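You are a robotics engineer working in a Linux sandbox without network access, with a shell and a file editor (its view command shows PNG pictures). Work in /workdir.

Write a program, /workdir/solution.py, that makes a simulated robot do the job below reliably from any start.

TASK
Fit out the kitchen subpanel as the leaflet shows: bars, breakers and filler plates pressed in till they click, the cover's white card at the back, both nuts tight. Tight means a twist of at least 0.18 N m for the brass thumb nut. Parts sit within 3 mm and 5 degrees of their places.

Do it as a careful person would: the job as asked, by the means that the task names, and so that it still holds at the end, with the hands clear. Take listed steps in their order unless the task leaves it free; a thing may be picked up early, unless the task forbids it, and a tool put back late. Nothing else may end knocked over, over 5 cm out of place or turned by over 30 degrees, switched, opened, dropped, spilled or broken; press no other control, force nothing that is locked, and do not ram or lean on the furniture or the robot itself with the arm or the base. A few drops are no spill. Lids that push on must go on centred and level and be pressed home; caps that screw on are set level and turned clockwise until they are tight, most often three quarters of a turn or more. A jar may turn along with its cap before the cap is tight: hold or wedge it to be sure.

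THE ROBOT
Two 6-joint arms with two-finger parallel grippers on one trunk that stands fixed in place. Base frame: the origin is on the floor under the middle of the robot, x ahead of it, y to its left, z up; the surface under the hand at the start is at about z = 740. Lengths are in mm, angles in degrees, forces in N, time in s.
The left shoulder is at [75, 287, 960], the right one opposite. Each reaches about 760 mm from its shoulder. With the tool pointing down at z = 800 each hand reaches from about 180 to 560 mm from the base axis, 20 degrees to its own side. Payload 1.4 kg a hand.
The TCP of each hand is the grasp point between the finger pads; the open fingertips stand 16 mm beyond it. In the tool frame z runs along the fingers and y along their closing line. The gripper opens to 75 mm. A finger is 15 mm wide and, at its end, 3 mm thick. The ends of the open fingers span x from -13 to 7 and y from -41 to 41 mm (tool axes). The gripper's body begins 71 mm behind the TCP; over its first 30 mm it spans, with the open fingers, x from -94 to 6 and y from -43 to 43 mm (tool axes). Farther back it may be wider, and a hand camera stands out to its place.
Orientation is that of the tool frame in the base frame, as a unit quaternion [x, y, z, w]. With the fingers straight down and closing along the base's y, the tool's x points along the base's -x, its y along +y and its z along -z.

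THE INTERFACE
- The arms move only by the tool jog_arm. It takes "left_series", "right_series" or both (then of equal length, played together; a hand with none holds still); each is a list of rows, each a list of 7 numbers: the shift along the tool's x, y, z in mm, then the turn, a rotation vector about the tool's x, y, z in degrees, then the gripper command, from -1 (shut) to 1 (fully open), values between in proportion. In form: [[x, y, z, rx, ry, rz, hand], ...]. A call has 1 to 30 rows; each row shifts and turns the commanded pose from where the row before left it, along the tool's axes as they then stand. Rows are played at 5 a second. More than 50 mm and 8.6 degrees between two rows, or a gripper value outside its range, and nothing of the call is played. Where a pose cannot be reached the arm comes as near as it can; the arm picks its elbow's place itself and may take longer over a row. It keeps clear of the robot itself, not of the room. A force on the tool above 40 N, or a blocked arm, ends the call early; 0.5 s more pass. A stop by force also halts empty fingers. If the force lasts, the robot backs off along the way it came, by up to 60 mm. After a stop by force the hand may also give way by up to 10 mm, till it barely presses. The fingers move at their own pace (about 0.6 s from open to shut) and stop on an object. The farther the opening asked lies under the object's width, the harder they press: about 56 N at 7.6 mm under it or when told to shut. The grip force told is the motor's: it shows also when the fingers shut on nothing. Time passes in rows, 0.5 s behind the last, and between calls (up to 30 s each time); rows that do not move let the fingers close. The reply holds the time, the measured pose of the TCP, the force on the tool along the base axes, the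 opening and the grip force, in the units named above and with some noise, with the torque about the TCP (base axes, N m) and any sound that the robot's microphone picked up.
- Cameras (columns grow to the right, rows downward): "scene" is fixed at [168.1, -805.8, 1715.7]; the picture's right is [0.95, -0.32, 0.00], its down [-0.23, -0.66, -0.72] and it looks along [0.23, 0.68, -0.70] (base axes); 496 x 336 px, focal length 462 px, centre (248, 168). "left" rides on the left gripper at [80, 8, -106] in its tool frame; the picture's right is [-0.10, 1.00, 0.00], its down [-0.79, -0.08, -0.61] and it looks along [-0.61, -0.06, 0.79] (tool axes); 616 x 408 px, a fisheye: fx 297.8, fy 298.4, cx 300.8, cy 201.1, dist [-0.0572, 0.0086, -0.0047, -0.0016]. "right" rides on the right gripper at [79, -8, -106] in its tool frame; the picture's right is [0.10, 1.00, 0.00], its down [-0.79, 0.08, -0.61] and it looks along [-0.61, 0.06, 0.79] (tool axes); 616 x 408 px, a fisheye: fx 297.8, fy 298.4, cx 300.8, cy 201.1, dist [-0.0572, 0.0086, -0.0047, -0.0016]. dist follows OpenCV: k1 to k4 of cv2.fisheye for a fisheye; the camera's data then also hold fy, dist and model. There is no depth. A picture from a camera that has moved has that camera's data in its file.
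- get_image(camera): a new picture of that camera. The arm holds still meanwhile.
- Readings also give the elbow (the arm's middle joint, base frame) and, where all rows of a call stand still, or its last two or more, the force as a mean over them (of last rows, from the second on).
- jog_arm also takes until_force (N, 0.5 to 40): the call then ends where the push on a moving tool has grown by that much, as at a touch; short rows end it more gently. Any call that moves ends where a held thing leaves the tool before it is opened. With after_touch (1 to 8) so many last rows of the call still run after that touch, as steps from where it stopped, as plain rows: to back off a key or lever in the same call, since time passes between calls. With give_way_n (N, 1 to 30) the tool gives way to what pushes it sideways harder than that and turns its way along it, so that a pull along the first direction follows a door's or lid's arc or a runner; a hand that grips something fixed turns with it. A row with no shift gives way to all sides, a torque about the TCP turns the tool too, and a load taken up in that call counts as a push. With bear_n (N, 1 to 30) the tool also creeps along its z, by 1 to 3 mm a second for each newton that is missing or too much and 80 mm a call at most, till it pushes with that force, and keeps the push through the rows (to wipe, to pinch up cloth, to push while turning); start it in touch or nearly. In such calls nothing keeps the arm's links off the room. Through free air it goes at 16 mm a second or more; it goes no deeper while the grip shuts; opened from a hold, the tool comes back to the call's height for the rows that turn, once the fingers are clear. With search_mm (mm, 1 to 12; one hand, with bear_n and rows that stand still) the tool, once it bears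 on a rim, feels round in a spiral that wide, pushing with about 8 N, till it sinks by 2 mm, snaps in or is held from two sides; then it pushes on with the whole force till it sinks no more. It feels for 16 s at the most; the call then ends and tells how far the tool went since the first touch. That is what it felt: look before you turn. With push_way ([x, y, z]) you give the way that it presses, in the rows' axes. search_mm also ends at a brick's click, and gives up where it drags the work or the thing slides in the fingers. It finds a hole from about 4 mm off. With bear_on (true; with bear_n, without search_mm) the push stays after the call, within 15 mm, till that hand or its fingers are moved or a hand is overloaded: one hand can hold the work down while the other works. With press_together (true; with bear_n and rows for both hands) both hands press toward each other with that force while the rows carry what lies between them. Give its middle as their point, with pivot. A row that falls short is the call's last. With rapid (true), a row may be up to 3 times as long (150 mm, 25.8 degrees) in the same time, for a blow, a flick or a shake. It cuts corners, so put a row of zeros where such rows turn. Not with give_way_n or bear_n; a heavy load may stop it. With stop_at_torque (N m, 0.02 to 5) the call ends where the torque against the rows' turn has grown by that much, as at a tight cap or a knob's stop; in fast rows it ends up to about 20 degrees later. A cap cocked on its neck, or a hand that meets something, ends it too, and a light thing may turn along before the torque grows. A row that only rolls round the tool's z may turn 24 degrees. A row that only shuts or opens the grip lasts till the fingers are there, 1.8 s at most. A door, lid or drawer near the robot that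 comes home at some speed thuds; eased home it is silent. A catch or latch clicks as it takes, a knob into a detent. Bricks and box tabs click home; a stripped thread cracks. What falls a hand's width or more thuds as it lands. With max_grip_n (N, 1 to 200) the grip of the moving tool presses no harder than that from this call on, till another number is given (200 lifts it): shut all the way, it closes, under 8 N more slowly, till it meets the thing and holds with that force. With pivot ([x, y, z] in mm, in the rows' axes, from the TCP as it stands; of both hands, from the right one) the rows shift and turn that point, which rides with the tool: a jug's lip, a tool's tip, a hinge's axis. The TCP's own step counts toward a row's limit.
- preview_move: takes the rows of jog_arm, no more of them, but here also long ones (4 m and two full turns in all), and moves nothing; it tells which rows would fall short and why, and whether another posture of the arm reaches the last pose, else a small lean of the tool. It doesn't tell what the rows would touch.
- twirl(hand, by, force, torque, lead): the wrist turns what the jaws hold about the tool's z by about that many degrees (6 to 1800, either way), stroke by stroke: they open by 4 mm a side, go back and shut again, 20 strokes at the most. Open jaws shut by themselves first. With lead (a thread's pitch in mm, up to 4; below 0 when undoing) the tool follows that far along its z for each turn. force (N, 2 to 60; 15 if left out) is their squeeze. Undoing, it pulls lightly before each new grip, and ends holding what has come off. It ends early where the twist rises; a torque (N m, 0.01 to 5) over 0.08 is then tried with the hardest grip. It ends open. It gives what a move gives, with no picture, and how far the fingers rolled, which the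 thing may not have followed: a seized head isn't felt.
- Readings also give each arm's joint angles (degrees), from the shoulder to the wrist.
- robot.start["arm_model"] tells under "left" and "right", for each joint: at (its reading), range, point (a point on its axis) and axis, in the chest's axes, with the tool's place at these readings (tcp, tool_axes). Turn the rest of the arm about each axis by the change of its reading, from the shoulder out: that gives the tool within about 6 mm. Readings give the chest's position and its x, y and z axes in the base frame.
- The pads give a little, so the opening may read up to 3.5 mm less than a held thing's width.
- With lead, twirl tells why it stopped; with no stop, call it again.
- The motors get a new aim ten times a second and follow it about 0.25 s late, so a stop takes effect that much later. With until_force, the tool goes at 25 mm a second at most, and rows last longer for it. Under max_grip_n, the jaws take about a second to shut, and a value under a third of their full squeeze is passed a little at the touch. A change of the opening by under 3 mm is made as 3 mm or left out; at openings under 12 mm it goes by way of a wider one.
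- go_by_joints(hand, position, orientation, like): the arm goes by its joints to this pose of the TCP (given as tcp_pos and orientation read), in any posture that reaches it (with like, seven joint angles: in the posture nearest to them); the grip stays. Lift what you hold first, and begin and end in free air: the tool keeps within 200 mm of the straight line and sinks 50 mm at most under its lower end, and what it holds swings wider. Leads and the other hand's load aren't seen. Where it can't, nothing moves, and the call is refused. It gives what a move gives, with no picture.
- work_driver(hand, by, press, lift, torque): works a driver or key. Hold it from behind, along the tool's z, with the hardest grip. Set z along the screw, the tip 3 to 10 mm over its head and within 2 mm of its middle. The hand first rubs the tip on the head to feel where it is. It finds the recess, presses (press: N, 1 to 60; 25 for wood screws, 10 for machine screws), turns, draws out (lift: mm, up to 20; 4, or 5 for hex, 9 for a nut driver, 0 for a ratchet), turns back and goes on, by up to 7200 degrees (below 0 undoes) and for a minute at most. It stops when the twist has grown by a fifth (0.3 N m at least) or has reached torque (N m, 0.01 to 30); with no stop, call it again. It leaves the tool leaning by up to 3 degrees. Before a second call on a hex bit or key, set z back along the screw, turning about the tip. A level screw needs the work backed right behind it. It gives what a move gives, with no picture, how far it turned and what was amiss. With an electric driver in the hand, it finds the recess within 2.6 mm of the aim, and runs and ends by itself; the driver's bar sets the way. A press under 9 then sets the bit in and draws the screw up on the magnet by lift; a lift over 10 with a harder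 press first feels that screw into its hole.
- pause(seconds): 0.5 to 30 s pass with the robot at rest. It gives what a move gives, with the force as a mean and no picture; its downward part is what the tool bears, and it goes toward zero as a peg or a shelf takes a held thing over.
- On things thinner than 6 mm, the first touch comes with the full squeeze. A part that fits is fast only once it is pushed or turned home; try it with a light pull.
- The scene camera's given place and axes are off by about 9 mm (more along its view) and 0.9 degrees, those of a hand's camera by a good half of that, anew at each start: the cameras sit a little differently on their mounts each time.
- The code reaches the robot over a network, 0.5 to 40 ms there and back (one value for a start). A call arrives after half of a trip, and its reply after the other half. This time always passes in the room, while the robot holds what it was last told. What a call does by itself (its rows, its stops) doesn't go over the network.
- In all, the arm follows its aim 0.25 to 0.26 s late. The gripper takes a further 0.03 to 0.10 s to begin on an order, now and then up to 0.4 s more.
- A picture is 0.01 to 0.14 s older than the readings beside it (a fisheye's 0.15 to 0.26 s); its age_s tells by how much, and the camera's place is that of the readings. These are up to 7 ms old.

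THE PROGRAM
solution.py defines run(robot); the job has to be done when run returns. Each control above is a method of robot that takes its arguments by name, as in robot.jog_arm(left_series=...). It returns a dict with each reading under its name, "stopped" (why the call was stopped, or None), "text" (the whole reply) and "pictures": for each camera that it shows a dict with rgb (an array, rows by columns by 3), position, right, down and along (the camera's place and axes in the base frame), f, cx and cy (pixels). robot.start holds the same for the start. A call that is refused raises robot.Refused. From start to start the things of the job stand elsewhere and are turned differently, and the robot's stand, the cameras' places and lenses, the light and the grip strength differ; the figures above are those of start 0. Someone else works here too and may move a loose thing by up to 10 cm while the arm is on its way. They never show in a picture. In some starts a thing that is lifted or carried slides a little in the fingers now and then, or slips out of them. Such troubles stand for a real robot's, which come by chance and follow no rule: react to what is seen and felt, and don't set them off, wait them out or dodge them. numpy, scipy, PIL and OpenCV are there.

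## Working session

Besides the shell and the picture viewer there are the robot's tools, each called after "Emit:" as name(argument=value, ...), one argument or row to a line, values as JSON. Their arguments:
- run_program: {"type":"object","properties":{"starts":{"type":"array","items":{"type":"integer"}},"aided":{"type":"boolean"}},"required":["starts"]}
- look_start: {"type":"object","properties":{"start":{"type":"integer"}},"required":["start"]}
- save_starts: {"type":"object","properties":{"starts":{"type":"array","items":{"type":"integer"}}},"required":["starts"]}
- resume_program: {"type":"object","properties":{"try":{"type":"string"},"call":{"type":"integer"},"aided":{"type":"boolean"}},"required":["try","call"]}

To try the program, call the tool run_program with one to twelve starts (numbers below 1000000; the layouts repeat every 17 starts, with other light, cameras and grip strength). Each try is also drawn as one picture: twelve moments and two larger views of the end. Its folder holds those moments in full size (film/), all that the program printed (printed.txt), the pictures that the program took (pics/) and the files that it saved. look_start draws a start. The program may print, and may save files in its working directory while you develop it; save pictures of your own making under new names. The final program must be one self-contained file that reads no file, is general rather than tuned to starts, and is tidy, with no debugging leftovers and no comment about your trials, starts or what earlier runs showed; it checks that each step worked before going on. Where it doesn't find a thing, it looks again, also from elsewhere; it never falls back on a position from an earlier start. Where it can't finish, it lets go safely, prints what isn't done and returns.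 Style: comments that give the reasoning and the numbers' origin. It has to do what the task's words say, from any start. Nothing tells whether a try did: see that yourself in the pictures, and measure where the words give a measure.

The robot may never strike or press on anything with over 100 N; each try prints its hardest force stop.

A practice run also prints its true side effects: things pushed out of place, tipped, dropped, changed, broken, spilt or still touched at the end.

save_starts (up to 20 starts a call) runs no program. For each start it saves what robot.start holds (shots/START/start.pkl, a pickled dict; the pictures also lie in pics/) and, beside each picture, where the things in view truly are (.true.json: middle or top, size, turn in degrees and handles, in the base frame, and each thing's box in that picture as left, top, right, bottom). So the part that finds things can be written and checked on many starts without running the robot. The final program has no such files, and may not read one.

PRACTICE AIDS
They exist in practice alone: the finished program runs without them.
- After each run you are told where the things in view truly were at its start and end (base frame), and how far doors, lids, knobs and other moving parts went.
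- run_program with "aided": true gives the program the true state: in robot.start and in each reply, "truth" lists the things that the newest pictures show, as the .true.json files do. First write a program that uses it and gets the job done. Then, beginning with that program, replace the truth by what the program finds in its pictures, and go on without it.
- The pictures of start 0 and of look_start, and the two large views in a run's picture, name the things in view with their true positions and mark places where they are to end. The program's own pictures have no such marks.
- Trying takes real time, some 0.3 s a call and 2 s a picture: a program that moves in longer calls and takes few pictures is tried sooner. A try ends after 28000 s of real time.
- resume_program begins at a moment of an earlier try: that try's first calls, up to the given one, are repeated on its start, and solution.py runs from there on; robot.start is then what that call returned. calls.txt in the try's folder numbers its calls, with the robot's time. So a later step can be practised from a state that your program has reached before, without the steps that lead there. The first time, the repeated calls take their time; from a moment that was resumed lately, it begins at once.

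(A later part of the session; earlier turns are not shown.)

```bash
cd /workdir; cat src/20_shapes.py src/30_models.py src/40_vision.py
```

```text
# ---------------------------------------------------------------------------------------------
# Shapes: unions of convex solids, used for drawing expected edges and for clearance checks
# ---------------------------------------------------------------------------------------------

ANY, WOOD, PLY, BLACK, GREY, WHITE, STEEL, COPPER, BRASS, RED, GREEN, BLUE, YELLOW = range(13)


def box(material, *spans):
    """A box from three spans; a single number a stands for -a to a."""
    spans = [(-span, span) if np.isscalar(span) else span for span in spans]
    return material, np.array(list(itertools.product(*spans)), float)


def rod(material, x, y, radius, heights, sides=8):
    angles = (np.arange(sides) + 0.5) * 2 * np.pi / sides
    radius = radius * 2 / (1 + np.cos(np.pi / sides))  # so that the polygon's mean radius is the circle's
    return material, np.array([(x + radius * np.cos(a), y + radius * np.sin(a), z) for z in heights for a in angles])


class Shape:
    """Solids' face planes, and points every few mm along those of their edges that lie on the outside."""

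    def __init__(self, solids, pitch=2.0):
        self.solids = [corners for _, corners in solids]
        self.corners = np.vstack(self.solids)
        self.materials = np.array([material for material, _ in solids])
        planes, samples, first, self.faces = [], [], 0, []
        for material, corners in solids:
            hull = ConvexHull(corners)
            self.faces += [(material, corners[three], plane[:3]) for three, plane in zip(hull.simplices, hull.equations)]
            planes.append(np.unique(np.round(hull.equations, 5) + 0.0, axis=0))
            for face, corner in itertools.product(range(len(hull.simplices)), range(3)):
                other = hull.neighbors[face, corner]
                normals = hull.equations[[face, other], :3]
                if other > face and normals[0] @ normals[1] < 0.9999:
                    a, b = np.delete(hull.simplices[face], corner)
                    length = np.linalg.norm(corners[a] - corners[b])
                    count = max(1, int(length / (pitch if length < 80 else 2 * pitch)))
                    samples += [(first + a, first + b, (k + 0.5) / count, *normals.ravel()) for k in range(count)]
            first += len(corners)
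        self.planes = np.vstack(planes).astype(np.float32)
        self.plane_solid = np.repeat(np.arange(len(solids)), [len(p) for p in planes])
        self.first_plane = np.searchsorted(self.plane_solid, np.arange(len(solids)))
        samples = np.array(samples)
        self.ends, self.along = samples[:, :2].astype(int), samples[:, 2:3]
        starts, ends = self.corners[self.ends.T]
        points = starts + self.along * (ends - starts)
        outside = self.distance(points) > -0.03
        self.ends, self.along = self.ends[outside], self.along[outside]
        self.points, self.tangents = points[outside], unit(ends - starts)[outside]
        self.normals = samples[outside, 3:].reshape(-1, 2, 3)
        self.low, self.high = self.corners.min(0), self.corners.max(0)
        self.middle = (self.low + self.high) / 2
        self.radius = np.linalg.norm(self.corners - self.middle, axis=1).max()

    def distance(self, points):
        """Signed distance of points from the shape (on the short side near its edges)."""
        heights = self.planes[:, :3] @ points.T.astype(np.float32) + self.planes[:, 3:]
        return np.maximum.reduceat(heights, self.first_plane).min(0)

    def cast(self, origin, rays):
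        """Depth, material and normal where rays from one origin first meet the shape."""
        slope = self.planes[:, :3] @ rays.T.astype(np.float32)
        slope[slope == 0] = 1e-9
        depth = -(self.planes @ np.append(origin, 1).astype(np.float32))[:, None] / slope
        entry = np.where(slope < 0, depth, np.float32(-1e9))
        near = np.maximum.reduceat(entry, self.first_plane)
        far = np.minimum.reduceat(np.where(slope > 0, depth, np.float32(1e9)), self.first_plane)
        near[(near > far) | (near < 0)] = np.inf
        solid = near.argmin(0)
        face = np.where(self.plane_solid[:, None] == solid, entry, np.float32(-2e9)).argmax(0)
        return near.min(0), self.materials[solid], self.planes[face, :3]


class Body:
    """A shape at a pose."""

    def __init__(self, shape, pose):
        self.shape, self.pose = shape, pose


def cast(origin, rays, bodies):
    """Depth, index of the body, material and normal of the first hit of each ray."""
    depth, index = np.full(len(rays), 1e6), np.full(len(rays), -1)
    material, normal = np.full(len(rays), ANY), np.zeros((len(rays), 3))
    for number, body in enumerate(bodies):
        pose = body.pose
        middle = carry(pose, body.shape.middle) - origin
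        tangent = middle @ middle - body.shape.radius**2
        near = np.arange(len(rays)) if tangent < 0 else np.flatnonzero(rays @ middle > np.sqrt(tangent))
        for first in range(0, len(near), 3000):  # in batches, which keeps the arrays small
            some = near[first:first + 3000]
            hit, stuff, facing = body.shape.cast(carry(inverse(pose), origin), rays[some] @ pose[:3, :3])
            nearer = hit < depth[some]
            some = some[nearer]
            depth[some], index[some], material[some] = hit[nearer], number, stuff[nearer]
            normal[some] = facing[nearer] @ pose[:3, :3].T
    return depth, index, material, normal


# The kit's parts, measured in hand-camera pictures. Each frame has z up from the foot; in the
# enclosure and the cover x runs from slot 1 to slot 10 and y points to the back (the bus side).

SLOT_PITCH = 19.0
STUD = np.array([112.0, 80.0])  # one stud stands here, the other opposite
RIM = 55.5  # height of the enclosure's wall
BOARD = 9.0  # thickness of the carrier's board


def enclosure_solids():
    solids = [box(GREY, 135, 105, (0, 2)), box(BLACK, 98.3, 39.5, (1, 8.5)), box(COPPER, 94.5, (16, 34.5), (3, 9.3))]
    for k in (-1, 1):
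        solids += [
            box(GREY, 135, (103 * k, 105 * k), (0, RIM)),
            box(GREY, (133 * k, 135 * k), 105, (0, RIM)),
            box(ANY, 135.02, (104.9 * k, 105.02 * k), (0.02, RIM - 0.02)),  # outside, the walls mirror the bench
            box(ANY, (134.9 * k, 135.02 * k), 105.02, (0.02, RIM - 0.02)),
            box(GREY, (100 * k, 134 * k), (68.5 * k, 104 * k), (RIM - 3, RIM)),
            box(BLACK, 98.5, (39.7 * k, 43.3 * k), (1, 14.5)),
            rod(GREEN, 40 * k, -66, 1.8, (1, 9.7)),
            rod(WHITE, 56 * k, 66, 1.8, (1, 9.7)),
            rod(STEEL, *(STUD * k), 3, (RIM - 1, 71)),
        ]
    stabs = (np.arange(10) - 4.5) * SLOT_PITCH
    return solids + [box(COPPER, (x - 0.8, x + 0.8), (18.4, 32), (4, 17.7)) for x in stabs]


def cover_solids():
    sheet = (0, 2.5)
    solids = [box(WHITE, 95.2, (34.2, 83), (1, 2.6)), box(YELLOW, (-10, 70), (-87, -53), (1, 2.6))]
    for k in (-1, 1):
        solids += [
            box(GREY, 139, (22 * k, 109 * k), sheet),
            box(GREY, (95.3 * k, 139 * k), 109, sheet),
            rod(BLACK, 120 * k, 0, 8.6, (1, 23), 16),
            rod(BLACK, 120 * k, 0, 10.6, (22, 26), 16),
            rod(ANY, *(STUD * k), 4, (-0.05, 2.55), 12),  # a hole, drawn as a patch of unknown colour
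        ]
    return solids


def breaker_solids(colour, poles):
    half = poles * SLOT_PITCH / 2 - 0.7
    solids = [
        box(BLACK, half, 38, (0, 43.8)),
        box(colour, half + 0.05, 20.9, (43, 57.6)),
        box(colour, half - 3.2, (3.3, 10.7), (57, 67)),
    ]
    for x in (np.arange(poles) - (poles - 1) / 2) * SLOT_PITCH:
        solids += [rod(BRASS, x, -29.2, 3.7, (43, 44.8)), box(BRASS, (x - 3.8, x + 3.8), (-38.1, -37), (25, 36.6))]
    return solids


def bar_solids(colour, metal, hole):
    return [
        box(colour, hole + 7, 8, (0, 7.4)),
        box(colour, hole - 8.3, 7.9, (1, 12.7)),
        box(metal, hole - 10, 6.1, (12, 22)),
        *[rod(ANY, k * hole, 0, 2.25, (-0.05, 7.45)) for k in (-1, 1)],
    ]


def filler_solids():
    return [box(WHITE, 8.8, 24.4, (7, 15)), box(WHITE, 8, 21, (0, 8))]


def nut_solids():
    return [rod(BRASS, 0, 0, 8.5, (0, 7), 16), rod(BRASS, 0, 0, 12.6, (6, 16), 24), rod(BLACK, 0, 0, 2.9, (-0.05, 16.05))]


CELLS = np.array([(-95, 88), (-95, 20), (-95, -35), (-95, -90), (15, 98), (15, 45), (15, -8)])  # the carrier's, for breakers


def carrier_solids():
    solids = [box(PLY, 155, 125, (0, BOARD))]
    for (x, y), half in zip(CELLS, [21.5] + 6 * [12]):
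        solids += [box(PLY, (x - 25, x + 25), (rib - 1.5, rib + 1.5), (1, 17)) for rib in (y - half, y + half)]
    return solids


def leaflet_solids():
    """An A3 card that leans back over its flat foot."""
    return [(WHITE, carry(turn(Y, 27.5), box(WHITE, (0, 2), 210, (0, 297))[1])), box(WHITE, (2, 140), 210, (-1, 1))]


# A finger's cross-sections in the tool frame (z, x from, x to, y from, y to; y from its pad),
# measured in side views of one hand by the other: a wedge whose back slopes away from the camera.
FINGER = np.array([
    [15.3, -4.8, 6.0, 0, 2.75], [0.3, -18.2, 6.15, 0, 5.3], [-11.4, -28.5, 6.3, 0.7, 7.25],
    [-29.7, -44.9, 6.45, 1.9, 14.65], [-45, -58.5, 6.6, 2.8, 20.8], [-52, -94, 6.6, 4, 23], [-71, -94, 6.6, 4, 23],
])
FINGER_TIP = FINGER[0, 0]


def finger_solids(sign):
    rings = [[(x, sign * y, row[0]) for x in row[1:3] for y in row[3:]] for row in FINGER]
    return [(BLACK, np.array(a + b)) for a, b in zip(rings, rings[1:])]


FINGERS = {sign: Shape(finger_solids(sign), 3.0) for sign in (-1, 1)}
PALM = Shape([
    box(BLACK, (-94, 6), 43, (-101, -71)),
    rod(BLACK, -44, 0, 30, (-200, -100)),
    box(BLACK, (-15, 70), 14, (-135, -115)),  # the camera's stalk
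    box(BLACK, (70, 98), 20, (-138, -116)),  # its body
    box(BLACK, (72, 88), 16, (-116, -102)),  # its lens
], 8.0)
SHOULDER_PLATE = Shape([box(BLACK, (-50, 174), 434, (790, 852))])  # the trunk's top, which both arms stand on


def finger_poses(opening):
    return [(FINGERS[sign], shift(y=sign * opening / 2)) for sign in (-1, 1)]


# ---------------------------------------------------------------------------------------------
# Pictures
# ---------------------------------------------------------------------------------------------

# A colour is told by ln(red / green), ln(blue / green) and ln(brightness), less the bench top's,
# which takes out the camera's tint and exposure. These are the materials' means, measured so.
COLOURS = np.array([
    [0, 0, 0], [0, 0, -0.05], [-0.04, 0.06, 0.05], [-0.05, 0.17, -1.1], [-0.11, 0.23, -0.28], [-0.09, 0.19, 0.17],
    [-0.06, 0.16, -0.25], [0.4, -0.15, -0.65], [0.12, -0.38, -0.38], [0.75, 0.12, -0.72], [-0.55, -0.23, -0.76],
    [-0.4, 0.66, -0.55], [0.06, -0.9, -0.38],
])
IN_SHADE = np.array([{WHITE: GREY, GREY: BLACK, STEEL: BLACK}.get(stuff, stuff) for stuff in range(len(COLOURS))])
BENCH_COLOUR = np.array([0.13, -0.24, 5.0])  # its usual value, where the estimate starts
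GRIPPER_OUTLINE = np.array([(110, 285), (500, 285), (500, 350), (450, 408), (160, 408), (110, 350)])  # in pixels


def colour_features(image):
    logs = np.log(image + 8)
    return np.dstack([logs[..., 0] - logs[..., 1], logs[..., 2] - logs[..., 1], logs.mean(-1)])


def material_scores(features):
    """Per pixel and material, the log likelihood less that of the likeliest material."""
    scores = np.zeros(features.shape[:2] + (len(COLOURS),), np.float32)
    warm = np.array([0.035, -0.05, -0.2])  # shade is lit by the wood, so it is darker and warmer
    for material in range(WOOD, len(COLOURS)):
        pale = np.append(COLOURS[material, :2] - COLOURS[GREY, :2], 0) * 0.2  # gloss and print wash a colour out
        cover = np.diag([0.03, 0.03, 0.3]) ** 2 + np.outer(warm, warm) + np.outer(pale, pale)
        whiten = np.linalg.inv(np.linalg.cholesky(cover))
        off = cv2.transform(features, np.c_[whiten, -whiten @ COLOURS[material]].astype(np.float32))
        squares = cv2.transform(off * off, np.ones((1, 3), np.float32))
        scores[..., material] = np.log(np.linalg.det(whiten)) - 5 * np.log1p(squares / 7)  # Student's t
    scores[..., 1:] -= scores[..., 1:].max(-1, keepdims=True)
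    return np.maximum(scores, -6).astype(np.float16)


class View:
    """One picture of a hand camera, with what the arm read when it was taken."""

    def __init__(self, picture, arm):
        self.arm, self.opening = arm, arm.opening
        axes = Rotation.from_matrix(np.array([picture["right"], picture["down"], picture["along"]]).T).as_matrix()
        self.read = make_pose(axes, picture["position"]) @ inverse(arm.given_mount)
        self.angles = joint_angles(arm.base, self.read)
        self.focal, self.centre = np.float32([[picture["f"], picture["fy"]], [picture["cx"], picture["cy"]]])
        self.lens = np.float32([*picture["dist"][::-1], 1])
        self.image = cv2.GaussianBlur(picture["rgb"].astype(np.float32), (0, 0), 0.6)
        rows, columns = np.indices(self.image.shape[:2])
        clear = (np.hypot(columns - self.centre[0], rows - self.centre[1]) < 290).astype(np.uint8)  # the image circle
        cv2.fillPoly(clear, [GRIPPER_OUTLINE.astype(np.int32)], 0)
        self.clear = cv2.erode(clear, np.ones((7, 7), np.uint8), borderValue=0) > 0
        features = colour_features(self.image)
        arm.learn_bench_colour(features[self.clear][::7])
        self.scores = material_scores(features - arm.bench_colour.astype(np.float32))

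    @property
    def pose(self):
        return self.arm.true_pose(self.read) @ self.arm.mount

    def grid(self):
        """Rays through every other pixel."""
        rows, columns = self.clear.shape
        return np.float32(self.rays(np.mgrid[0.5:columns:2, 0.5:rows:2].T.reshape(-1, 2)))

    def fingers(self):
        """The fingers in the camera's frame."""
        return [Body(shape, inverse(self.arm.mount) @ pose) for shape, pose in finger_poses(self.opening)]

    def project(self, points):
        """Pixels of points in the camera's frame (OpenCV's fisheye model)."""
        radius = np.hypot(points[..., 0], points[..., 1]) + 1e-9
        angle = np.minimum(np.arctan2(radius, points[..., 2]), 1.3)
        return self.centre + self.focal * points[..., :2] * (angle * np.polyval(self.lens, angle**2) / radius)[..., None]

    def rays(self, pixels):
        flat = (pixels - self.centre) / self.focal
        angle = radius = np.linalg.norm(flat, axis=-1, keepdims=True) + 1e-9
        for _ in range(6):
            angle = np.minimum(radius / np.polyval(self.lens, angle**2), 1.3)
        return np.concatenate([flat / radius * np.sin(angle), np.cos(angle)], -1)

    def cells(self, pixels):
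        """Row and column indices of pixels, kept inside the picture."""
        cells = np.clip(np.rint(pixels).astype(int), 0, np.array(self.clear.shape[::-1]) - 1)
        return cells[..., 1], cells[..., 0]


class Edges:
    """The points on a body's edges that a view should show, with the materials on either side.

    The body and the others, which hide it or lie behind it, are given in the camera's frame.
    """

    def __init__(self, view, body, others, most=400):
        shape, rotation = body.shape, body.pose[:3, :3]
        points = carry(body.pose, shape.points)
        facing = np.einsum("nki,ni->nk", shape.normals @ rotation.T, points) < 0
        smooth = facing.all(1) & (np.einsum("ni,ni->n", *shape.normals.transpose(1, 0, 2)) > 0.6)
        pixels = view.project(points)
        chosen = np.flatnonzero(facing.any(1) & ~smooth & view.clear[view.cells(pixels)])
        chosen = np.random.default_rng(0).permutation(chosen)[: 2 * most]
        points, pixels, depth = points[chosen], pixels[chosen], np.linalg.norm(points[chosen], axis=1)
        run = view.project(points + shape.tangents[chosen] @ rotation.T) - pixels
        across = unit(run[:, ::-1] * (-1, 1))
        # Rays just beside the edge tell whether it shows; those 2 px off, whether another edge blurs it.
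        beside = view.rays(pixels + np.array([-2.2, -0.4, 0.4, 2.2])[:, None, None] * across)
        hit, index, material, normal = (
            values.reshape(4, len(chosen), *values.shape[1:])
            for values in cast(np.zeros(3), beside.reshape(-1, 3), [body, *others])
        )
        alike = (material[1:] == material[:-1]) & (index[1:] == index[:-1])
        alike &= (np.sum(normal[1:] * normal[:-1], -1) > 0.6) | (index[1:] < 0)
        shown = ((index[1:3] == 0) & (np.abs(hit[1:3] - depth) < 4)).any(0) & (hit[1:3].min(0) > depth - 4)
        shown &= ~alike[1] | (np.abs(hit[1] - hit[2]) > 5)
        shown &= np.linalg.norm(run, axis=1) * depth / view.focal[0] > 0.3  # not seen end on
        self.view, self.samples, self.pixels, self.across = view, chosen[shown], pixels[shown], across[shown]
        self.materials, self.depth, points = material[1:3, shown], depth[shown], points[shown]
        self.trust = np.where((alike[0] & alike[2])[shown], 1.0, 0.35)
        self.trust *= np.where(self.materials[0] == self.materials[1], 0.4, 1.0)  # told by shading alone
        self.line = np.unique(shape.ends[self.samples] @ (10000, 1), return_inverse=True)[1]
        # Pixels across the edge for each mm of shift and radian of turn round the body's middle.
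        self.pull = np.stack([((view.project(points + 0.01 * axis) - self.pixels) * self.across).sum(1)
                              for axis in rotation.T], 1) / 0.01
        self.jacobian = np.hstack([self.pull, np.cross(shape.points[self.samples] - shape.middle, self.pull)])

    def scan(self, reach):
        """Offsets across the edges, every half pixel, how edge-like (0 to 1) each is, and its exact place."""
        offsets = np.arange(-reach - 1, reach + 1.1, 0.5)
        line = self.pixels[:, None] + offsets[:, None] * self.across[:, None]
        along = self.across[:, None, ::-1] * (-1, 1)
        colours = sum(cv2.remap(self.view.image, (line + k * along).astype(np.float32), None, cv2.INTER_LINEAR,
                                borderMode=cv2.BORDER_REPLICATE) for k in (-1, 0, 1)) / 3
        slope = np.linalg.norm(colours[:, 2:] - colours[:, :-2], axis=2)
        before, slope, after = slope[:, :-2], slope[:, 1:-1], slope[:, 2:]
        offsets, line = offsets[2:-2], line[:, 2:-2]
        places = offsets + 0.25 * (before - after) / np.minimum(before - 2 * slope + after, -1e-6)
        strength = slope**2 / (slope**2 + 50) * ((slope >= before) & (slope > after))  # grain gives slopes up to 4
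        sides = [self.view.cells(line + side * self.across[:, None]) for side in (-2, 2)]

        def fit(materials):
            return sum(np.float32(self.view.scores[(*cells, stuff[:, None])]) for cells, stuff in zip(sides, materials))

        shaded = np.where(self.depth < 220, IN_SHADE[self.materials], self.materials)  # so near, the hand's shadow may fall
        right, wrong = (np.maximum(fit(self.materials[::way]), fit(shaded[::way]) - 0.5) for way in (1, -1))
        strength *= np.exp(0.17 * right + 0.3 * np.clip(right - wrong, -3, 0))
        return offsets, strength, places


def search_step(jacobian, trust, offsets, strength, cover):
    """The step that lays the most edge points on edges, by sampling ever closer round the best."""
    random = np.random.default_rng(1)
    root, weight = np.linalg.cholesky(cover), trust * min(0.5, 120 / trust.sum())
    pixels, centre, scatter = jacobian @ root, np.zeros(6), 1.4 * np.eye(6)
    for _ in range(7):
        blur = max(0.7, 0.25 * np.sqrt(np.mean(np.sum((pixels @ scatter) ** 2, 1))))
        table = blur_peaks(strength, blur)
        trials = centre + random.standard_normal((500, 6)) @ scatter.T
        trials[0] = centre
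        columns = np.clip(np.rint((trials @ pixels.T - offsets[0]) * 2).astype(int), 0, len(offsets) - 1)
        worth = table[np.arange(len(trust)), columns] @ weight - 0.25 * np.sum(trials**2, 1)
        best = trials[np.argsort(-worth)[:20]]
        centre, scatter = best.mean(0), np.linalg.cholesky(1.5 * np.cov(best.T) + 1e-6 * np.eye(6))
    return root @ centre


def blur_peaks(strength, blur):
    """Each peak widened to a tent of its own height, falling to nothing over about 2.5 blurs."""
    table, fall = strength.copy(), np.exp(-0.35 / blur)
    for k in range(1, table.shape[1]):
        np.maximum(table[:, k], fall * table[:, k - 1], out=table[:, k])
        np.maximum(table[:, -k - 1], fall * table[:, -k], out=table[:, -k - 1])
    return table


class Fit:
    """A body laid onto the edges of a picture, starting from a pose whose error has a known covariance.

    step is the correction in the body's frame; information and pull are the normal equations that
    the picture adds; match is the share of the expected edges that were found, and size their number.
    """

    def __init__(self, view, body, others, cover, sift=None):
        self.step, self.match, self.size = np.zeros(6), 0.0, 0.0
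        self.information, self.pull = np.zeros((6, 6)), np.zeros(6)
        stiffness, doubt = np.linalg.inv(cover), cover
        for _ in range(4):
            edges = Edges(view, Body(body.shape, body.pose @ nudge(self.step, body.shape.middle)), others)
            if sift:
                edges.trust *= sift(edges)
            if edges.trust.sum() < 4:
                self.match = self.size = 0.0
                return
            scatter = np.sqrt(np.einsum("ni,ij,nj->n", edges.jacobian, doubt, edges.jacobian))
            offsets, strength, places = edges.scan(int(np.clip(3 * np.percentile(scatter, 80) + 2, 4, 26)))
            step = np.zeros(6)
            if np.percentile(scatter, 80) > 1.0:
                step = search_step(edges.jacobian, edges.trust, offsets, strength, doubt)
            step = self.refine(edges, strength, places, step, stiffness)
            self.step = step_of(nudge(self.step) @ nudge(step))
            self.edges = edges
            if np.percentile(np.abs(edges.jacobian @ step), 90) < 1.0:
                break
            doubt = np.linalg.inv(stiffness + self.information / 30)
        self.surprise = self.step @ stiffness @ self.step

    def refine(self, edges, strength, places, step, stiffness):
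        jacobian, rows = edges.jacobian, np.arange(len(strength))
        # The points of one edge share its error (0.2 px, and 0.2 mm in the model), so an edge counts as two.
        variance = 0.2**2 + (0.2 * edges.view.focal[0] / edges.depth) ** 2
        for width in (1.6, 1.2, 0.9, 0.7, 0.6, 0.6):
            off = places - (jacobian @ step)[:, None]
            nearest = (strength / (1 + (off / width / 1.5) ** 2)).argmax(1)
            found, off = strength[rows, nearest], off[rows, nearest]
            weight = edges.trust * found / (1 + (off / width) ** 2) ** 2
            weight /= 0.3**2 + variance * np.bincount(edges.line, weight)[edges.line] / 2
            self.information = jacobian.T @ (jacobian * weight[:, None])
            self.pull = jacobian.T @ (weight * off) + self.information @ (self.step + step)
            step = np.linalg.solve(self.information + stiffness, self.pull) - self.step
        self.size = edges.trust.sum()
        self.match = edges.trust @ (found / (1 + (off / 1.2) ** 4)) / self.size
        self.off, self.weight = off, weight
        return step
```

```bash
cd /workdir; cat src/45_search.py src/50_belief.py
```

```text
# ---------------------------------------------------------------------------------------------
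# Finding a thing anywhere: guess many poses, and keep the one whose colours explain the most
# ---------------------------------------------------------------------------------------------


@functools.cache
class Dots:
    """About so many points on a shape's outside. Small patches of a colour tell the most, so they get more."""

    WAYS = carry(turn(Z, 137.5 * np.arange(200)) @ turn(Y, np.degrees(np.arccos(np.linspace(1, -1, 200)))), (0, 0, 1))

    def __init__(self, shape, count):
        materials, corners, normals = (np.array(column) for column in zip(*shape.faces))
        areas = np.linalg.norm(np.cross(corners[:, 1] - corners[:, 0], corners[:, 2] - corners[:, 0]), axis=1) / 2
        face = np.searchsorted(np.cumsum(areas) / areas.sum(), (np.arange(12000) + 0.5) / 12000)
        points = np.einsum("nk,nki->ni", np.random.default_rng(0).dirichlet((1, 1, 1), len(face)), corners[face])
        outside = (shape.distance(points + 0.02 * normals[face]) > 0) & (materials[face] != ANY)
        points, normals, materials = points[outside], normals[face[outside]], materials[face[outside]]
        # Of these many, take again and again the one that is farthest from all taken; it stands for those nearest to it.
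        density = np.bincount(materials)[materials, None] ** -0.2
        places = np.float32(np.c_[np.c_[points, normals * shape.radius / np.sqrt(count) * 3] * density, 1000 * materials])
        kept, apart, nearest = [], np.full(len(places), np.inf), np.zeros(len(places), int)
        for number in range(count):
            kept.append(apart.argmax())
            squares = np.einsum("ni,ni->n", *[places - places[kept[-1]]] * 2)
            nearest[squares < apart], apart = number, np.minimum(apart, squares)
        share = np.bincount(nearest)
        middles = np.transpose([np.bincount(nearest, column) / share for column in points.T])
        middles -= normals[kept] * np.sum((middles - points[kept]) * normals[kept], 1, keepdims=True)
        self.points, self.normals, self.materials = np.float32(middles), np.float32(normals[kept]), materials[kept]
        self.areas, self.middle = np.float32(share * areas.sum() / len(face)), shape.middle
        self.open = np.ones((len(self.WAYS), len(kept)), np.float32)  # for a camera 350 mm away in each of the ways
        for row, camera in zip(self.open, shape.middle + 350 * self.WAYS):
            front = np.sum((camera - self.points) * self.normals, 1) > 0
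            rays = self.points[front] - camera
            row[front] = shape.cast(camera, unit(rays))[0] > np.linalg.norm(rays, axis=1) - 0.5

    def unhidden(self, cameras):
        """How far each dot is clear of the shape's other parts, for cameras at these places in its frame."""
        weights = np.maximum(np.float32(unit(cameras - self.middle) @ self.WAYS.T) - 0.965, 0)  # ways within 15 degrees
        used = weights.any(0)
        return cv2.gemm(weights[:, used] / weights.sum(1, keepdims=True), self.open[used], 1, None, 0)


class Evidence:
    """What a view shows of a kind of thing, beyond the bare wood and the bodies that are placed already."""

    POOR = -3.5  # all scores below this count alike: the pixel shows something else

    def __init__(self, view, bodies, kind):
        self.view, self.pose = view, view.pose
        rows, columns = view.clear.shape
        bodies = [Body(body.shape, inverse(self.pose) @ body.pose) for body in bodies] + view.fingers()
        depth, index, material, _ = cast(np.zeros(3), view.grid, bodies)
        material[(index < 0) | (material == PLY)] = WOOD
        depth, material = (cv2.resize(np.float32(values).reshape(rows // 2, -1), (columns, rows), interpolation=cv2.INTER_NEAREST)
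                           for values in (depth, material))
        self.depth, self.backdrop = view.clear * depth, np.full((rows, columns), self.POOR, np.float32)
        for stuff in (WOOD, PLY, *np.unique(material[::2, ::2]).astype(int)):
            near = cv2.dilate(np.uint8(material == (WOOD if stuff == PLY else stuff)), np.ones((3, 3), np.uint8)) > 0
            self.backdrop[near] = np.maximum(self.backdrop[near], view.scores[near, stuff])
        if not kind.large:  # patches of its colour that are far larger than the thing are floor or furniture
            window, open_ = [int(4 * kind.shape.radius * view.focal[0] / max(self.pose[Z, 3] - TABLE, 100))] * 2, self.depth > 150
            excess = np.maximum(view.scores[..., kind.key] - self.backdrop, 0) * open_
            self.backdrop += np.minimum(excess, 1.5 * cv2.blur(excess, window) / (cv2.blur(np.float32(open_), window) + 0.05))

    def gains(self, points, materials):
        """How much better these materials at these points (camera frame) fit than the backdrop; which of them show."""
        rows, columns = self.view.cells(self.view.project(points))
        shown = self.depth[rows, columns] > np.sqrt(np.einsum("...i,...i", points, points)) - 4
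        scores = np.maximum(np.float32(self.view.scores[rows, columns, materials]), self.POOR)
        return shown * (scores - self.backdrop[rows, columns]), shown

    def worth(self, poses, dots):
        """For each pose of a shape, the gains summed over the pixels that it covers, and their number."""
        poses = np.float32(inverse(self.pose) @ poses)
        points = carry(poses, dots.points)
        cameras = inverse(poses)[:, :3, 3]
        facing = np.maximum(cameras @ dots.normals.T - np.sum(dots.points * dots.normals, 1), 0)
        pixels = facing * dots.areas * dots.unhidden(cameras) * self.view.focal[0] ** 2
        pixels /= np.einsum("kni,kni->kn", points, points) ** 1.5
        gains, shown = self.gains(points, dots.materials)
        return np.array([(gains * pixels).sum(1), (shown * pixels).sum(1)])


def worth(evidence, poses, dots):
    return sum(piece.worth(poses, dots) for piece in evidence)


def in_work_area(points):
    """Ahead of the robot's own table, and no farther from it than the leaflet stands."""
    return (points[..., X] > 170) & (points[..., X] < 900) & (np.abs(points[..., Y]) < 850)


def guesses(evidence, kind, floors, count=2000):
    """Poses at rest on one of these floors that put a spot of the kind's key colour on a pixel of that colour."""
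    random, dots = np.random.default_rng(0), Dots(kind.shape, 400)
    spots, normals = dots.points[dots.materials == kind.key], dots.normals[dots.materials == kind.key]
    cameras, rays = [], []
    for piece in evidence:
        score = piece.view.scores[..., kind.key]
        rows, columns = np.nonzero((score > -1) & (score > piece.backdrop + 1) & (piece.depth > 0))
        rays.append(piece.view.rays(np.c_[columns, rows]) @ piece.pose[:3, :3].T)
        cameras.append(np.tile(piece.pose[:3, 3], (len(rows), 1)))
    cameras, rays = np.vstack(cameras), np.vstack(rays)
    usable = np.flatnonzero((rays[:, Z] < -0.2) & in_work_area(cameras + rays * (TABLE + 20 - cameras[:, Z:]) / rays[:, Z:]))
    if not len(usable):
        return np.zeros((0, 4, 4))
    pixel, spot, rest = (random.choice(among, 20 * count) for among in (usable, len(spots), len(kind.rests)))
    cameras, rays, poses = cameras[pixel], rays[pixel], turn(Z, random.uniform(0, 360, 20 * count)) @ kind.rests[rest]
    spots, normals = (np.einsum("nij,nj->ni", poses[:, :3, :3], values[spot]) for values in (spots, normals))
    heights = spots[:, Z] + poses[:, Z, 3] + random.choice(floors, 20 * count)
    points = cameras + rays * ((heights - cameras[:, Z]) / rays[:, Z])[:, None]
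    poses[:, :3, 3] = points - spots
    # The spot has to face the camera, and the other views should show its colour at that point too.
    agree = sum(piece.gains(carry(inverse(piece.pose), points), kind.key)[0] for piece in evidence)
    agree = np.where((np.sum(normals * rays, 1) < 0) & in_work_area(points), agree, -np.inf)
    return poses[np.argsort(-agree * random.uniform(0.3, 1, len(agree)))[:count]]


def climb(evidence, shape, pose, cover, dots=400, trials=80, rounds=6):
    """The pose that explains the most, within about this covariance, by sampling ever closer round the best."""
    random, root = np.random.default_rng(0), np.linalg.cholesky(cover)
    centre, scatter = np.zeros(6), np.eye(6)
    for _ in range(rounds):
        steps = centre + random.standard_normal((trials, 6)) @ scatter.T
        gain, pixels = worth(evidence, pose @ nudge(steps @ root.T, shape.middle), Dots(shape, dots))
        best = steps[np.argsort(0.004 * pixels.mean() * np.sum(steps**2, 1) - gain)[: trials // 7]] - centre
        # Scatter is taken round the old centre, so that it stays wide along the way that it is going.
        centre, scatter = centre + best.mean(0), np.linalg.cholesky(0.8 * best.T @ best / len(best) + 0.2 * scatter @ scatter.T)
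    return pose @ nudge(root @ centre, shape.middle)


def ranked(evidence, shape, poses, dots):
    """The poses and their gains, the best first."""
    gains = worth(evidence, np.array(poses), Dots(shape, dots))[0]
    return np.array(poses)[np.argsort(-gains)], -np.sort(-gains)


def unlike(kind, poses, most):
    """Indices of the first so many poses that differ clearly from all before them."""
    left, picked = np.arange(len(poses)), []
    while len(left) and len(picked) < most:
        picked.append(left[0])
        left = left[~kind.alike(poses[left], poses[left[0]])]
    return picked


def nearest_views(evidence, shape, pose, most=6):
    pixels = np.array([piece.worth(pose[None], Dots(shape, 120))[1, 0] for piece in evidence])
    return [evidence[k] for k in np.argsort(-pixels)[: np.clip(np.count_nonzero(pixels), 1, most)]]


def candidates(evidence, kind, poses):
    """Breed from these poses; gives the few that explain nearly the most, with their gains."""
    random, shape, root = np.random.default_rng(0), kind.shape, np.linalg.cholesky(kind.slack)
    poses = ranked(evidence, shape, poses, 120)[0]
    for scale in (1.2, 1.0, 0.8, 0.6):
        parents = poses[unlike(kind, poses, 16)]
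        poses = parents[:, None] @ nudge(random.standard_normal((len(parents), 24, 6)) @ root.T * scale, shape.middle)
        # A box looks much the same after a quarter or half turn, so the best is tried in all such ways.
        poses = ranked(evidence, shape, [*parents, *poses.reshape(-1, 4, 4), *parents[0] @ kind.turns], 120)[0]
    poses, gains = ranked(evidence, shape, poses[unlike(kind, poses, 8)], 400)
    poses = [climb(nearest_views(evidence, shape, pose), shape, pose, kind.slack / 2)
             for pose in poses[gains >= gains[0] - abs(gains[0]) / 3][:5]]
    best = ranked(evidence, shape, poses, 1200)[0][0]
    poses, gains = ranked(evidence, shape, [*poses, *best @ kind.turns], 1200)
    return [(poses[k], gains[k]) for k in unlike(kind, poses, 5) if gains[k] >= gains[0] - abs(gains[0]) / 7]


# ---------------------------------------------------------------------------------------------
# What is known: one Kalman filter over the arms' errors and the poses of all things
# ---------------------------------------------------------------------------------------------


class Belief:
    """Joint covariance of its members' errors. Each member keeps its own estimate and can correct it."""

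    def __init__(self):
        self.cover, self.members = np.zeros((0, 0)), []

    def join(self, member, cover):
        member.block = slice(len(self.cover), len(self.cover) + len(cover))
        self.cover = np.pad(self.cover, (0, len(cover)))
        self.cover[member.block, member.block] = cover
        self.members.append(member)

    def snapshot(self):
        return self.cover.copy(), [dict(vars(member)) for member in self.members]

    def restore(self, snapshot):
        self.cover = snapshot[0].copy()
        for member, state in zip(self.members, snapshot[1]):
            vars(member).update(state)

    def rows(self, member, matrix):
        """A matrix over one member's errors, widened to all errors."""
        wide = np.zeros((len(matrix), len(self.cover)))
        wide[:, member.block] = matrix
        return wide

    def redefine(self, member, rows, noise):
        """The member's errors become these combinations of all errors, plus new noise."""
        self.cover[member.block] = rows @ self.cover
        self.cover[:, member.block] = self.cover @ rows.T
        self.loosen(member, noise)

    def loosen(self, member, noise):
        self.cover[member.block, member.block] += noise

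    def doubt(self, rows):
        return rows @ self.cover @ rows.T

    def update(self, rows, information, pull):
        """Take in a measurement of rows @ errors, given by its normal equations."""
        shared = self.cover @ rows.T
        gain = shared @ np.linalg.inv(np.eye(len(rows)) + information @ rows @ shared)
        self.cover -= gain @ information @ shared.T
        self.cover = (self.cover + self.cover.T) / 2
        correction = gain @ pull
        for member in self.members:
            member.correct(correction[member.block])

    def measure(self, rows, values, deviations):
        information = np.diag(1 / np.broadcast_to(deviations, len(rows)) ** 2)
        self.update(rows, information, information @ values)


class Thing:
    """A thing of the job. It rests in the room, or rides on a parent: an arm or another thing."""

    def __init__(self, belief, name, kind):
        self.belief, self.name, self.kind, self.shape = belief, name, kind, kind.shape
        self.parent, self.local = None, None  # no pose until it is found
        self.as_gripped = None  # where it sat in the hand at the first look
        belief.join(self, np.eye(6))

    @property
    def pose(self):
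        return self.local if self.parent is None else self.parent.pose @ self.local

    @property
    def root(self):
        return self.parent.root if isinstance(self.parent, Thing) else self

    @property
    def middle(self):
        return carry(self.pose, self.shape.middle)

    def correct(self, step):
        if self.local is not None:
            self.local = self.local @ nudge(step, self.shape.middle)

    def twist_map(self, about):
        return twist_map(self.pose @ shift(*self.shape.middle), about)

    def twist_rows(self, about):
        """How the errors move the thing, as a step round a base point."""
        rows = self.belief.rows(self, self.twist_map(about))
        return rows if self.parent is None else rows + self.parent.twist_rows(about)

    def rows_from(self, other):
        """How the errors move the thing, in its own frame, as seen from an arm or another thing."""
        middle = self.middle
        rows = self.twist_rows(middle) - (0 if other is None else other.twist_rows(middle))
        return np.linalg.solve(self.twist_map(middle), rows)

    def doubt_in(self, frame, cover):
        """A covariance of steps in the axes of any frame, as one of the thing's own errors."""
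        rows = np.linalg.solve(self.twist_map(frame[:3, 3]), twist_map(frame, frame[:3, 3]))
        return rows @ cover @ rows.T

    def sliding(self, mm):
        """The covariance of a slide by about so much: between the pads if a hand holds it, else over the ground."""
        degrees = np.degrees(mm / self.shape.radius)
        if self.root.parent is None:
            return self.doubt_in(shift(*self.middle), spread([mm, mm, mm / 10], [degrees / 10, degrees / 10, degrees]))
        if self.kind.large:  # its weight also tips it across the pads
            return self.doubt_in(self.parent.pose, spread(mm, 2 * mm))
        return self.doubt_in(self.parent.pose @ shift(z=10), spread([mm, 0.4, mm], [0.7, 1.3 * mm, 0.7]))

    def put(self, local, parent, cover):
        """Start anew from this pose."""
        self.local, self.parent = local, parent
        self.belief.redefine(self, self.belief.rows(self, np.zeros((6, 6))), cover)

    def hand_over(self, parent, noise):
        """From now on it rides on another parent (None: it rests)."""
        self.belief.redefine(self, self.rows_from(parent), noise)
        self.local = self.pose if parent is None else inverse(parent.pose) @ self.pose
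        self.parent = parent

    def lay(self, up, height):
        """It is known to lie flat, with this axis of its own up and its middle at that height."""
        rows, up = self.twist_rows(self.middle), self.pose[:3, :3] @ up
        self.belief.measure(rows[2:5], [height - self.middle[Z], up[Y], -up[X]], [0.2, 0.004, 0.004])
```

```bash
cd /workdir; cat src/60_arm.py
```

```text
# ---------------------------------------------------------------------------------------------
# The arms
# ---------------------------------------------------------------------------------------------

# The motors' readings miss the true joint angles by an offset, by play in the gears and by sag under
# gravity; the arm's base and the hand are a little off too. The sizes of these errors come from
# fitting this model to camera poses seen in pictures, which it then gives to 1 mm and 0.2 degrees.
OFFSETS, LOOSE, SAG, BASE, HAND = (slice(6 * k, 6 * k + 6) for k in range(5))
PLAY = np.array([0.08, 0.07, 0.12, 0.15, 0.15, 0.15])  # degrees
ARM_DOUBT = np.r_[[0.8, 1.0, 1.0, 2.5, 2.0, 3.5], PLAY, [0, 0.05, 0.15, 0.4, 0.4, 0],
                  [9, 6, 7], np.radians([0.4, 1.0, 0]), [0.7, 0.7, 0.7], np.radians([0.3, 0.3, 0])]
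USUAL_SAG = (0, 0, 0.1, 0.6, 0.6, 0)  # degrees for each N m
LINK_MASSES = (0.0, 1.2, 1.0, 0.35, 0.35, 0.7)  # kg, rough: they only scale the sag
LINK_MIDDLES = ((0, 0, 0), (0, 0, 132), (122, 0, 30), (0, 0, 0), (0, 0, 0), (-4, 0, -56))
STIFFNESS = np.array([80, 80, 80, 10, 10, 10])  # of the joints, N m to the radian, measured by pushing on the bench


class Setback(Exception):
    """A step did not go as planned. The part is then looked at, and planned for, anew."""


class Arm:
    """One arm: its errors as far as they are known, and its moves, given as true poses of the tool."""

    def __init__(self, robot, side, belief):
        self.robot, self.side, self.belief, self.base = robot, side, belief, arm_base(side)
        s = SIDES[side]  # the camera's place in the tool frame, from the robot's description
        axes = [[-0.0975 * s, -0.787, -0.6093], [0.9952, -0.0777 * s, -0.0592 * s], [-0.0008 * s, -0.612, 0.7908]]
        self.mount = self.given_mount = make_pose(Rotation.from_matrix(axes).as_matrix(), (79.6, 7.9 * s, -105.7))
        self.bench_colour, self.pictures_taken = BENCH_COLOUR.copy(), 0
        self.held, self.taken_at, self.grip, self.clicked = None, None, 1.0, False
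        self.errors, self.angles = np.zeros(len(ARM_DOUBT)), None
        self.errors[SAG] = USUAL_SAG
        belief.join(self, np.diag(ARM_DOUBT**2))
        self.take_reading(robot.start)
        self.aim = self.read  # where the last row was meant to end

    # ----- where it truly is

    def torques(self, frames):
        """Gravity's torque on each joint, N m."""
        weights = [(carry(frame, middle), mass) for frame, middle, mass in zip(frames, LINK_MIDDLES, LINK_MASSES)]
        return np.array([
            sum(np.cross(point - frame[:3, 3], (0, 0, -9.81e-3 * mass)) for point, mass in weights[k:]) @ frame[:3, axis]
            for k, (frame, axis) in enumerate(zip(frames, JOINT_AXES))])

    def true_pose(self, read):
        angles, errors = joint_angles(self.base, read), self.errors
        sag = errors[SAG] * self.torques(joint_frames(self.base, angles))
        angles = angles + errors[OFFSETS] + errors[LOOSE] + sag
        return tool_pose(self.base @ nudge(errors[BASE]), angles) @ nudge(errors[HAND])

    @property
    def pose(self):
        if self.known_pose is None:
            self.known_pose = self.true_pose(self.read)
        return self.known_pose

    def correct(self, step):
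        self.errors = self.errors + step
        self.known_pose = None

    def twist_rows(self, about):
        frames = joint_frames(self.base, self.angles + self.errors[OFFSETS])
        joints = np.radians([twist_map(frame, about)[:, 3 + axis] for frame, axis in zip(frames, JOINT_AXES)]).T
        return self.belief.rows(self, np.hstack([
            joints, joints, joints * self.torques(frames), twist_map(self.base, about), twist_map(self.pose, about)]))

    def take_reading(self, reply):
        self.opening = reply[self.side + "_grip_width"]
        self.stand_at(make_pose(Rotation.from_quat(reply[self.side + "_orientation"]).as_matrix(), reply[self.side + "_tcp_pos"]))

    def stand_at(self, read):
        """The play of each joint that has moved is drawn anew, and the model drifts a little."""
        angles = joint_angles(self.base, read)
        moved = np.abs(angles - (angles if self.angles is None else self.angles))
        keep, noise = np.ones(len(self.errors)), np.zeros(len(self.errors))
        keep[LOOSE] = np.exp(-moved / 2)
        noise[LOOSE], noise[OFFSETS] = PLAY**2 * (1 - keep[LOOSE] ** 2), 0.005**2 * moved
        self.belief.redefine(self, self.belief.rows(self, np.diag(keep)), np.diag(noise))
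        self.errors, self.read, self.angles, self.known_pose = self.errors * keep, read, angles, None

    def doubt_more(self):
        self.belief.loosen(self, np.diag(np.isin(np.arange(len(self.errors)), np.r_[LOOSE]) * 0.5**2))

    def recall(self, read):
        """Think the arm back to an earlier reading, or forward to the present one."""
        if gap(self.read, read)[0] > 0.5:
            self.stand_at(read)

    def reading_for(self, pose):
        """What the motors have to read for the tool to be truly at this pose."""
        read = within_reach(self.base, pose @ inverse(self.pose) @ self.read)
        for _ in range(3):
            read = within_reach(self.base, read @ inverse(self.true_pose(read)) @ pose)
        return read

    def motor_angles(self, poses, longest=np.inf):
        """The same as joint angles, roughly (to half a degree) but for many poses at once."""
        return joint_angles(self.base @ nudge(self.errors[BASE]), poses, longest) - self.errors[OFFSETS]

    def rough_poses(self, angles):
        """The inverse of motor_angles."""
        return tool_pose(self.base @ nudge(self.errors[BASE]), angles + self.errors[OFFSETS])

    def drawn_in(self, pose):
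        """The pose, brought so near that the elbow is bent by 25 degrees: a straighter one crawls and sways."""
        return self.rough_poses(self.motor_angles(pose, 504))

    # ----- its camera

    def learn_bench_colour(self, features):
        """The bench fills much of every picture: follow the commonest colour near the last estimate."""
        colour = self.bench_colour
        for _ in range(4):
            bench = features[(np.abs(features - colour) < (0.06, 0.06, 1.0)).all(1)]
            if len(bench) < 1500:
                return
            colour = np.append(np.median(bench[:, :2], 0), np.percentile(bench[:, 2], 60))
        self.pictures_taken += 1
        self.bench_colour += (colour - self.bench_colour) / min(self.pictures_taken, 8)

    def picture(self):
        return View(self.robot.get_image(camera=self.side)["pictures"][self.side], self)

    def find_mount(self, views):
        """The camera sits some 4 mm and 0.3 degrees off its given place; the fingers' outline tells how."""
        half = views[0].opening / 2
        shape = Shape([(stuff, corners + (0, sign * half, 0)) for sign in (-1, 1) for stuff, corners in finger_solids(sign)], 1.5)
        rows = np.linalg.inv(twist_map(shift(*shape.middle), self.mount[:3, 3]))
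        cover = rows @ spread(3.7, 0.3) @ rows.T

        def outline(edges):
            points = shape.points[edges.samples]
            return (edges.materials == ANY).any(0) & (points[:, Z] > np.where(points[:, X] > 0, -42, -29))

        body = Body(shape, inverse(self.given_mount))
        best = max((Fit(view, body, [], cover, outline) for view in views), key=lambda fit: fit.match * fit.size)
        body.pose = body.pose @ nudge(best.step, shape.middle)
        fits = [Fit(view, body, [], cover / 100, outline) for view in views]
        stiffness = np.linalg.inv(cover)
        step = np.linalg.solve(stiffness + sum(fit.information for fit in fits),
                               sum(fit.pull for fit in fits) - stiffness @ best.step)
        self.mount = inverse(body.pose @ nudge(step, shape.middle))
        return best.match

    # ----- its moves

    def play(self, path, start=None, may_stop=False, **options):
        """Play poses, as the motors read them, one to a row if the row's limits allow. Tells whether all were played.

        Rows are steps of the command. Counted from the present reading, they make up for the arm's lag as well.
        """
        path = [self.read if start is None else start, *path]
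        path[1:] = [pose for a, b in zip(path, path[1:]) for pose in between(a, b, 48, 8.4)]
        steps = [step_of(inverse(a) @ b) for a, b in zip(path, path[1:])]
        rows = [[*step[:3].tolist(), *np.degrees(step[3:]).tolist(), self.grip] for step in steps]
        for first in range(0, len(rows), 30):
            try:
                reply = self.robot.jog_arm(**{self.side + "_series": rows[first:first + 30]}, **options)
            except self.robot.Refused as refusal:
                raise Setback(f"a move was refused: {refusal}") from None
            self.take_reading(reply)
            self.aim = self.read if reply["stopped"] else path[min(first + 30, len(rows))]
            for sound in re.findall(r"\b(?:snap|pop)\b", reply["text"]):  # a part clicks in, or is pulled out
                self.clicked = sound == "snap"
            if self.held and self.opening < 4:
                raise Setback(f"the {self.held.name} slipped out of the fingers")
            if reply["stopped"] and not may_stop:
                raise Setback(reply["stopped"])
            if reply["stopped"]:
                return False
        return True

    def wait(self, rows):
        return self.play([self.aim] * rows, self.aim, True)

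    def follow(self, poses, mm=25.0, **options):
        """Move the tool through these true poses, straight from one to the next."""
        path = [self.reading_for(pose) for a, b in zip([self.pose, *poses], poses) for pose in between(a, b, mm, 7.6)]
        return self.play(path + 2 * path[-1:], **options)  # still rows, since pictures are a quarter second old

    def line(self, pose, mm=25.0):
        self.follow([pose], mm)

    def home_in(self, pose, tolerance, tries=3):
        """The soft joints leave the tool up to 5 mm off; each further move takes out most of what is left."""
        for _ in range(tries):
            if np.less(gap(self.pose, pose), (tolerance, 1.5)).all():
                break
            self.line(pose)
        return gap(self.pose, pose)[0]

    def swing_angles(self, poses, mm):
        """Joint angles, row by row, that turn evenly from pose to pose, which stays within reach all the way."""
        rows = [self.angles]
        for pose in poses:
            start, end = rows[-1], joint_angles(self.base, self.reading_for(pose))
            tools = tool_pose(self.base, np.linspace(start, end, 21))
            largest = np.max([gap(a, b) for a, b in zip(tools, tools[1:])], 0)
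            rows += list(np.linspace(start, end, int(20 * max(largest / (mm, mm / 5.6))) + 2)[1:])
        return np.array(rows)

    def set_opening(self, opening, wait=True):
        self.grip = float(np.clip(opening / 37.5 - 1, -1, 1))
        if wait and not (self.wait(1) or self.wait(1)):  # a jolt as the fingers meet or leave a part may stop them once
            raise Setback("the fingers are stopped by force")

    def press(self, force):
        """Push the held part straight down with that force, then ease off till the arm bears on nothing.

        The joints are springs. Each is aimed past its place by the torque that the push asks of it, which
        leaves no force to the side; a command that simply lay deeper would shove the enclosure about.
        """
        frames, about = joint_frames(self.base, self.angles), carry(self.read @ self.held.local, self.held.shape.middle)
        levers = np.array([twist_map(frame, about)[Z, 3 + axis] for frame, axis in zip(frames, JOINT_AXES)]) / 1000
        shares = [*np.linspace(0.3, 1, 8), 1, 1, 1, 0.7, 0.4, 0.15, 0, 0] if force else [0, 0]
        angles = self.angles - np.degrees(np.outer(shares, force * levers / STIFFNESS))
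        self.play(list(tool_pose(self.base, np.clip(angles, JOINT_LOW, JOINT_HIGH))), self.aim, True)

    def outline(self):
        """Points on the hand and its load, in the tool's frame."""
        points = [skin(PALM, 500), finger_points(np.eye(4)[None], np.array([[self.opening, 37.5 * (self.grip + 1)]]))[0]]
        return np.vstack(points + [carry(self.held.local, skin(self.held.shape))] if self.held else points)
```

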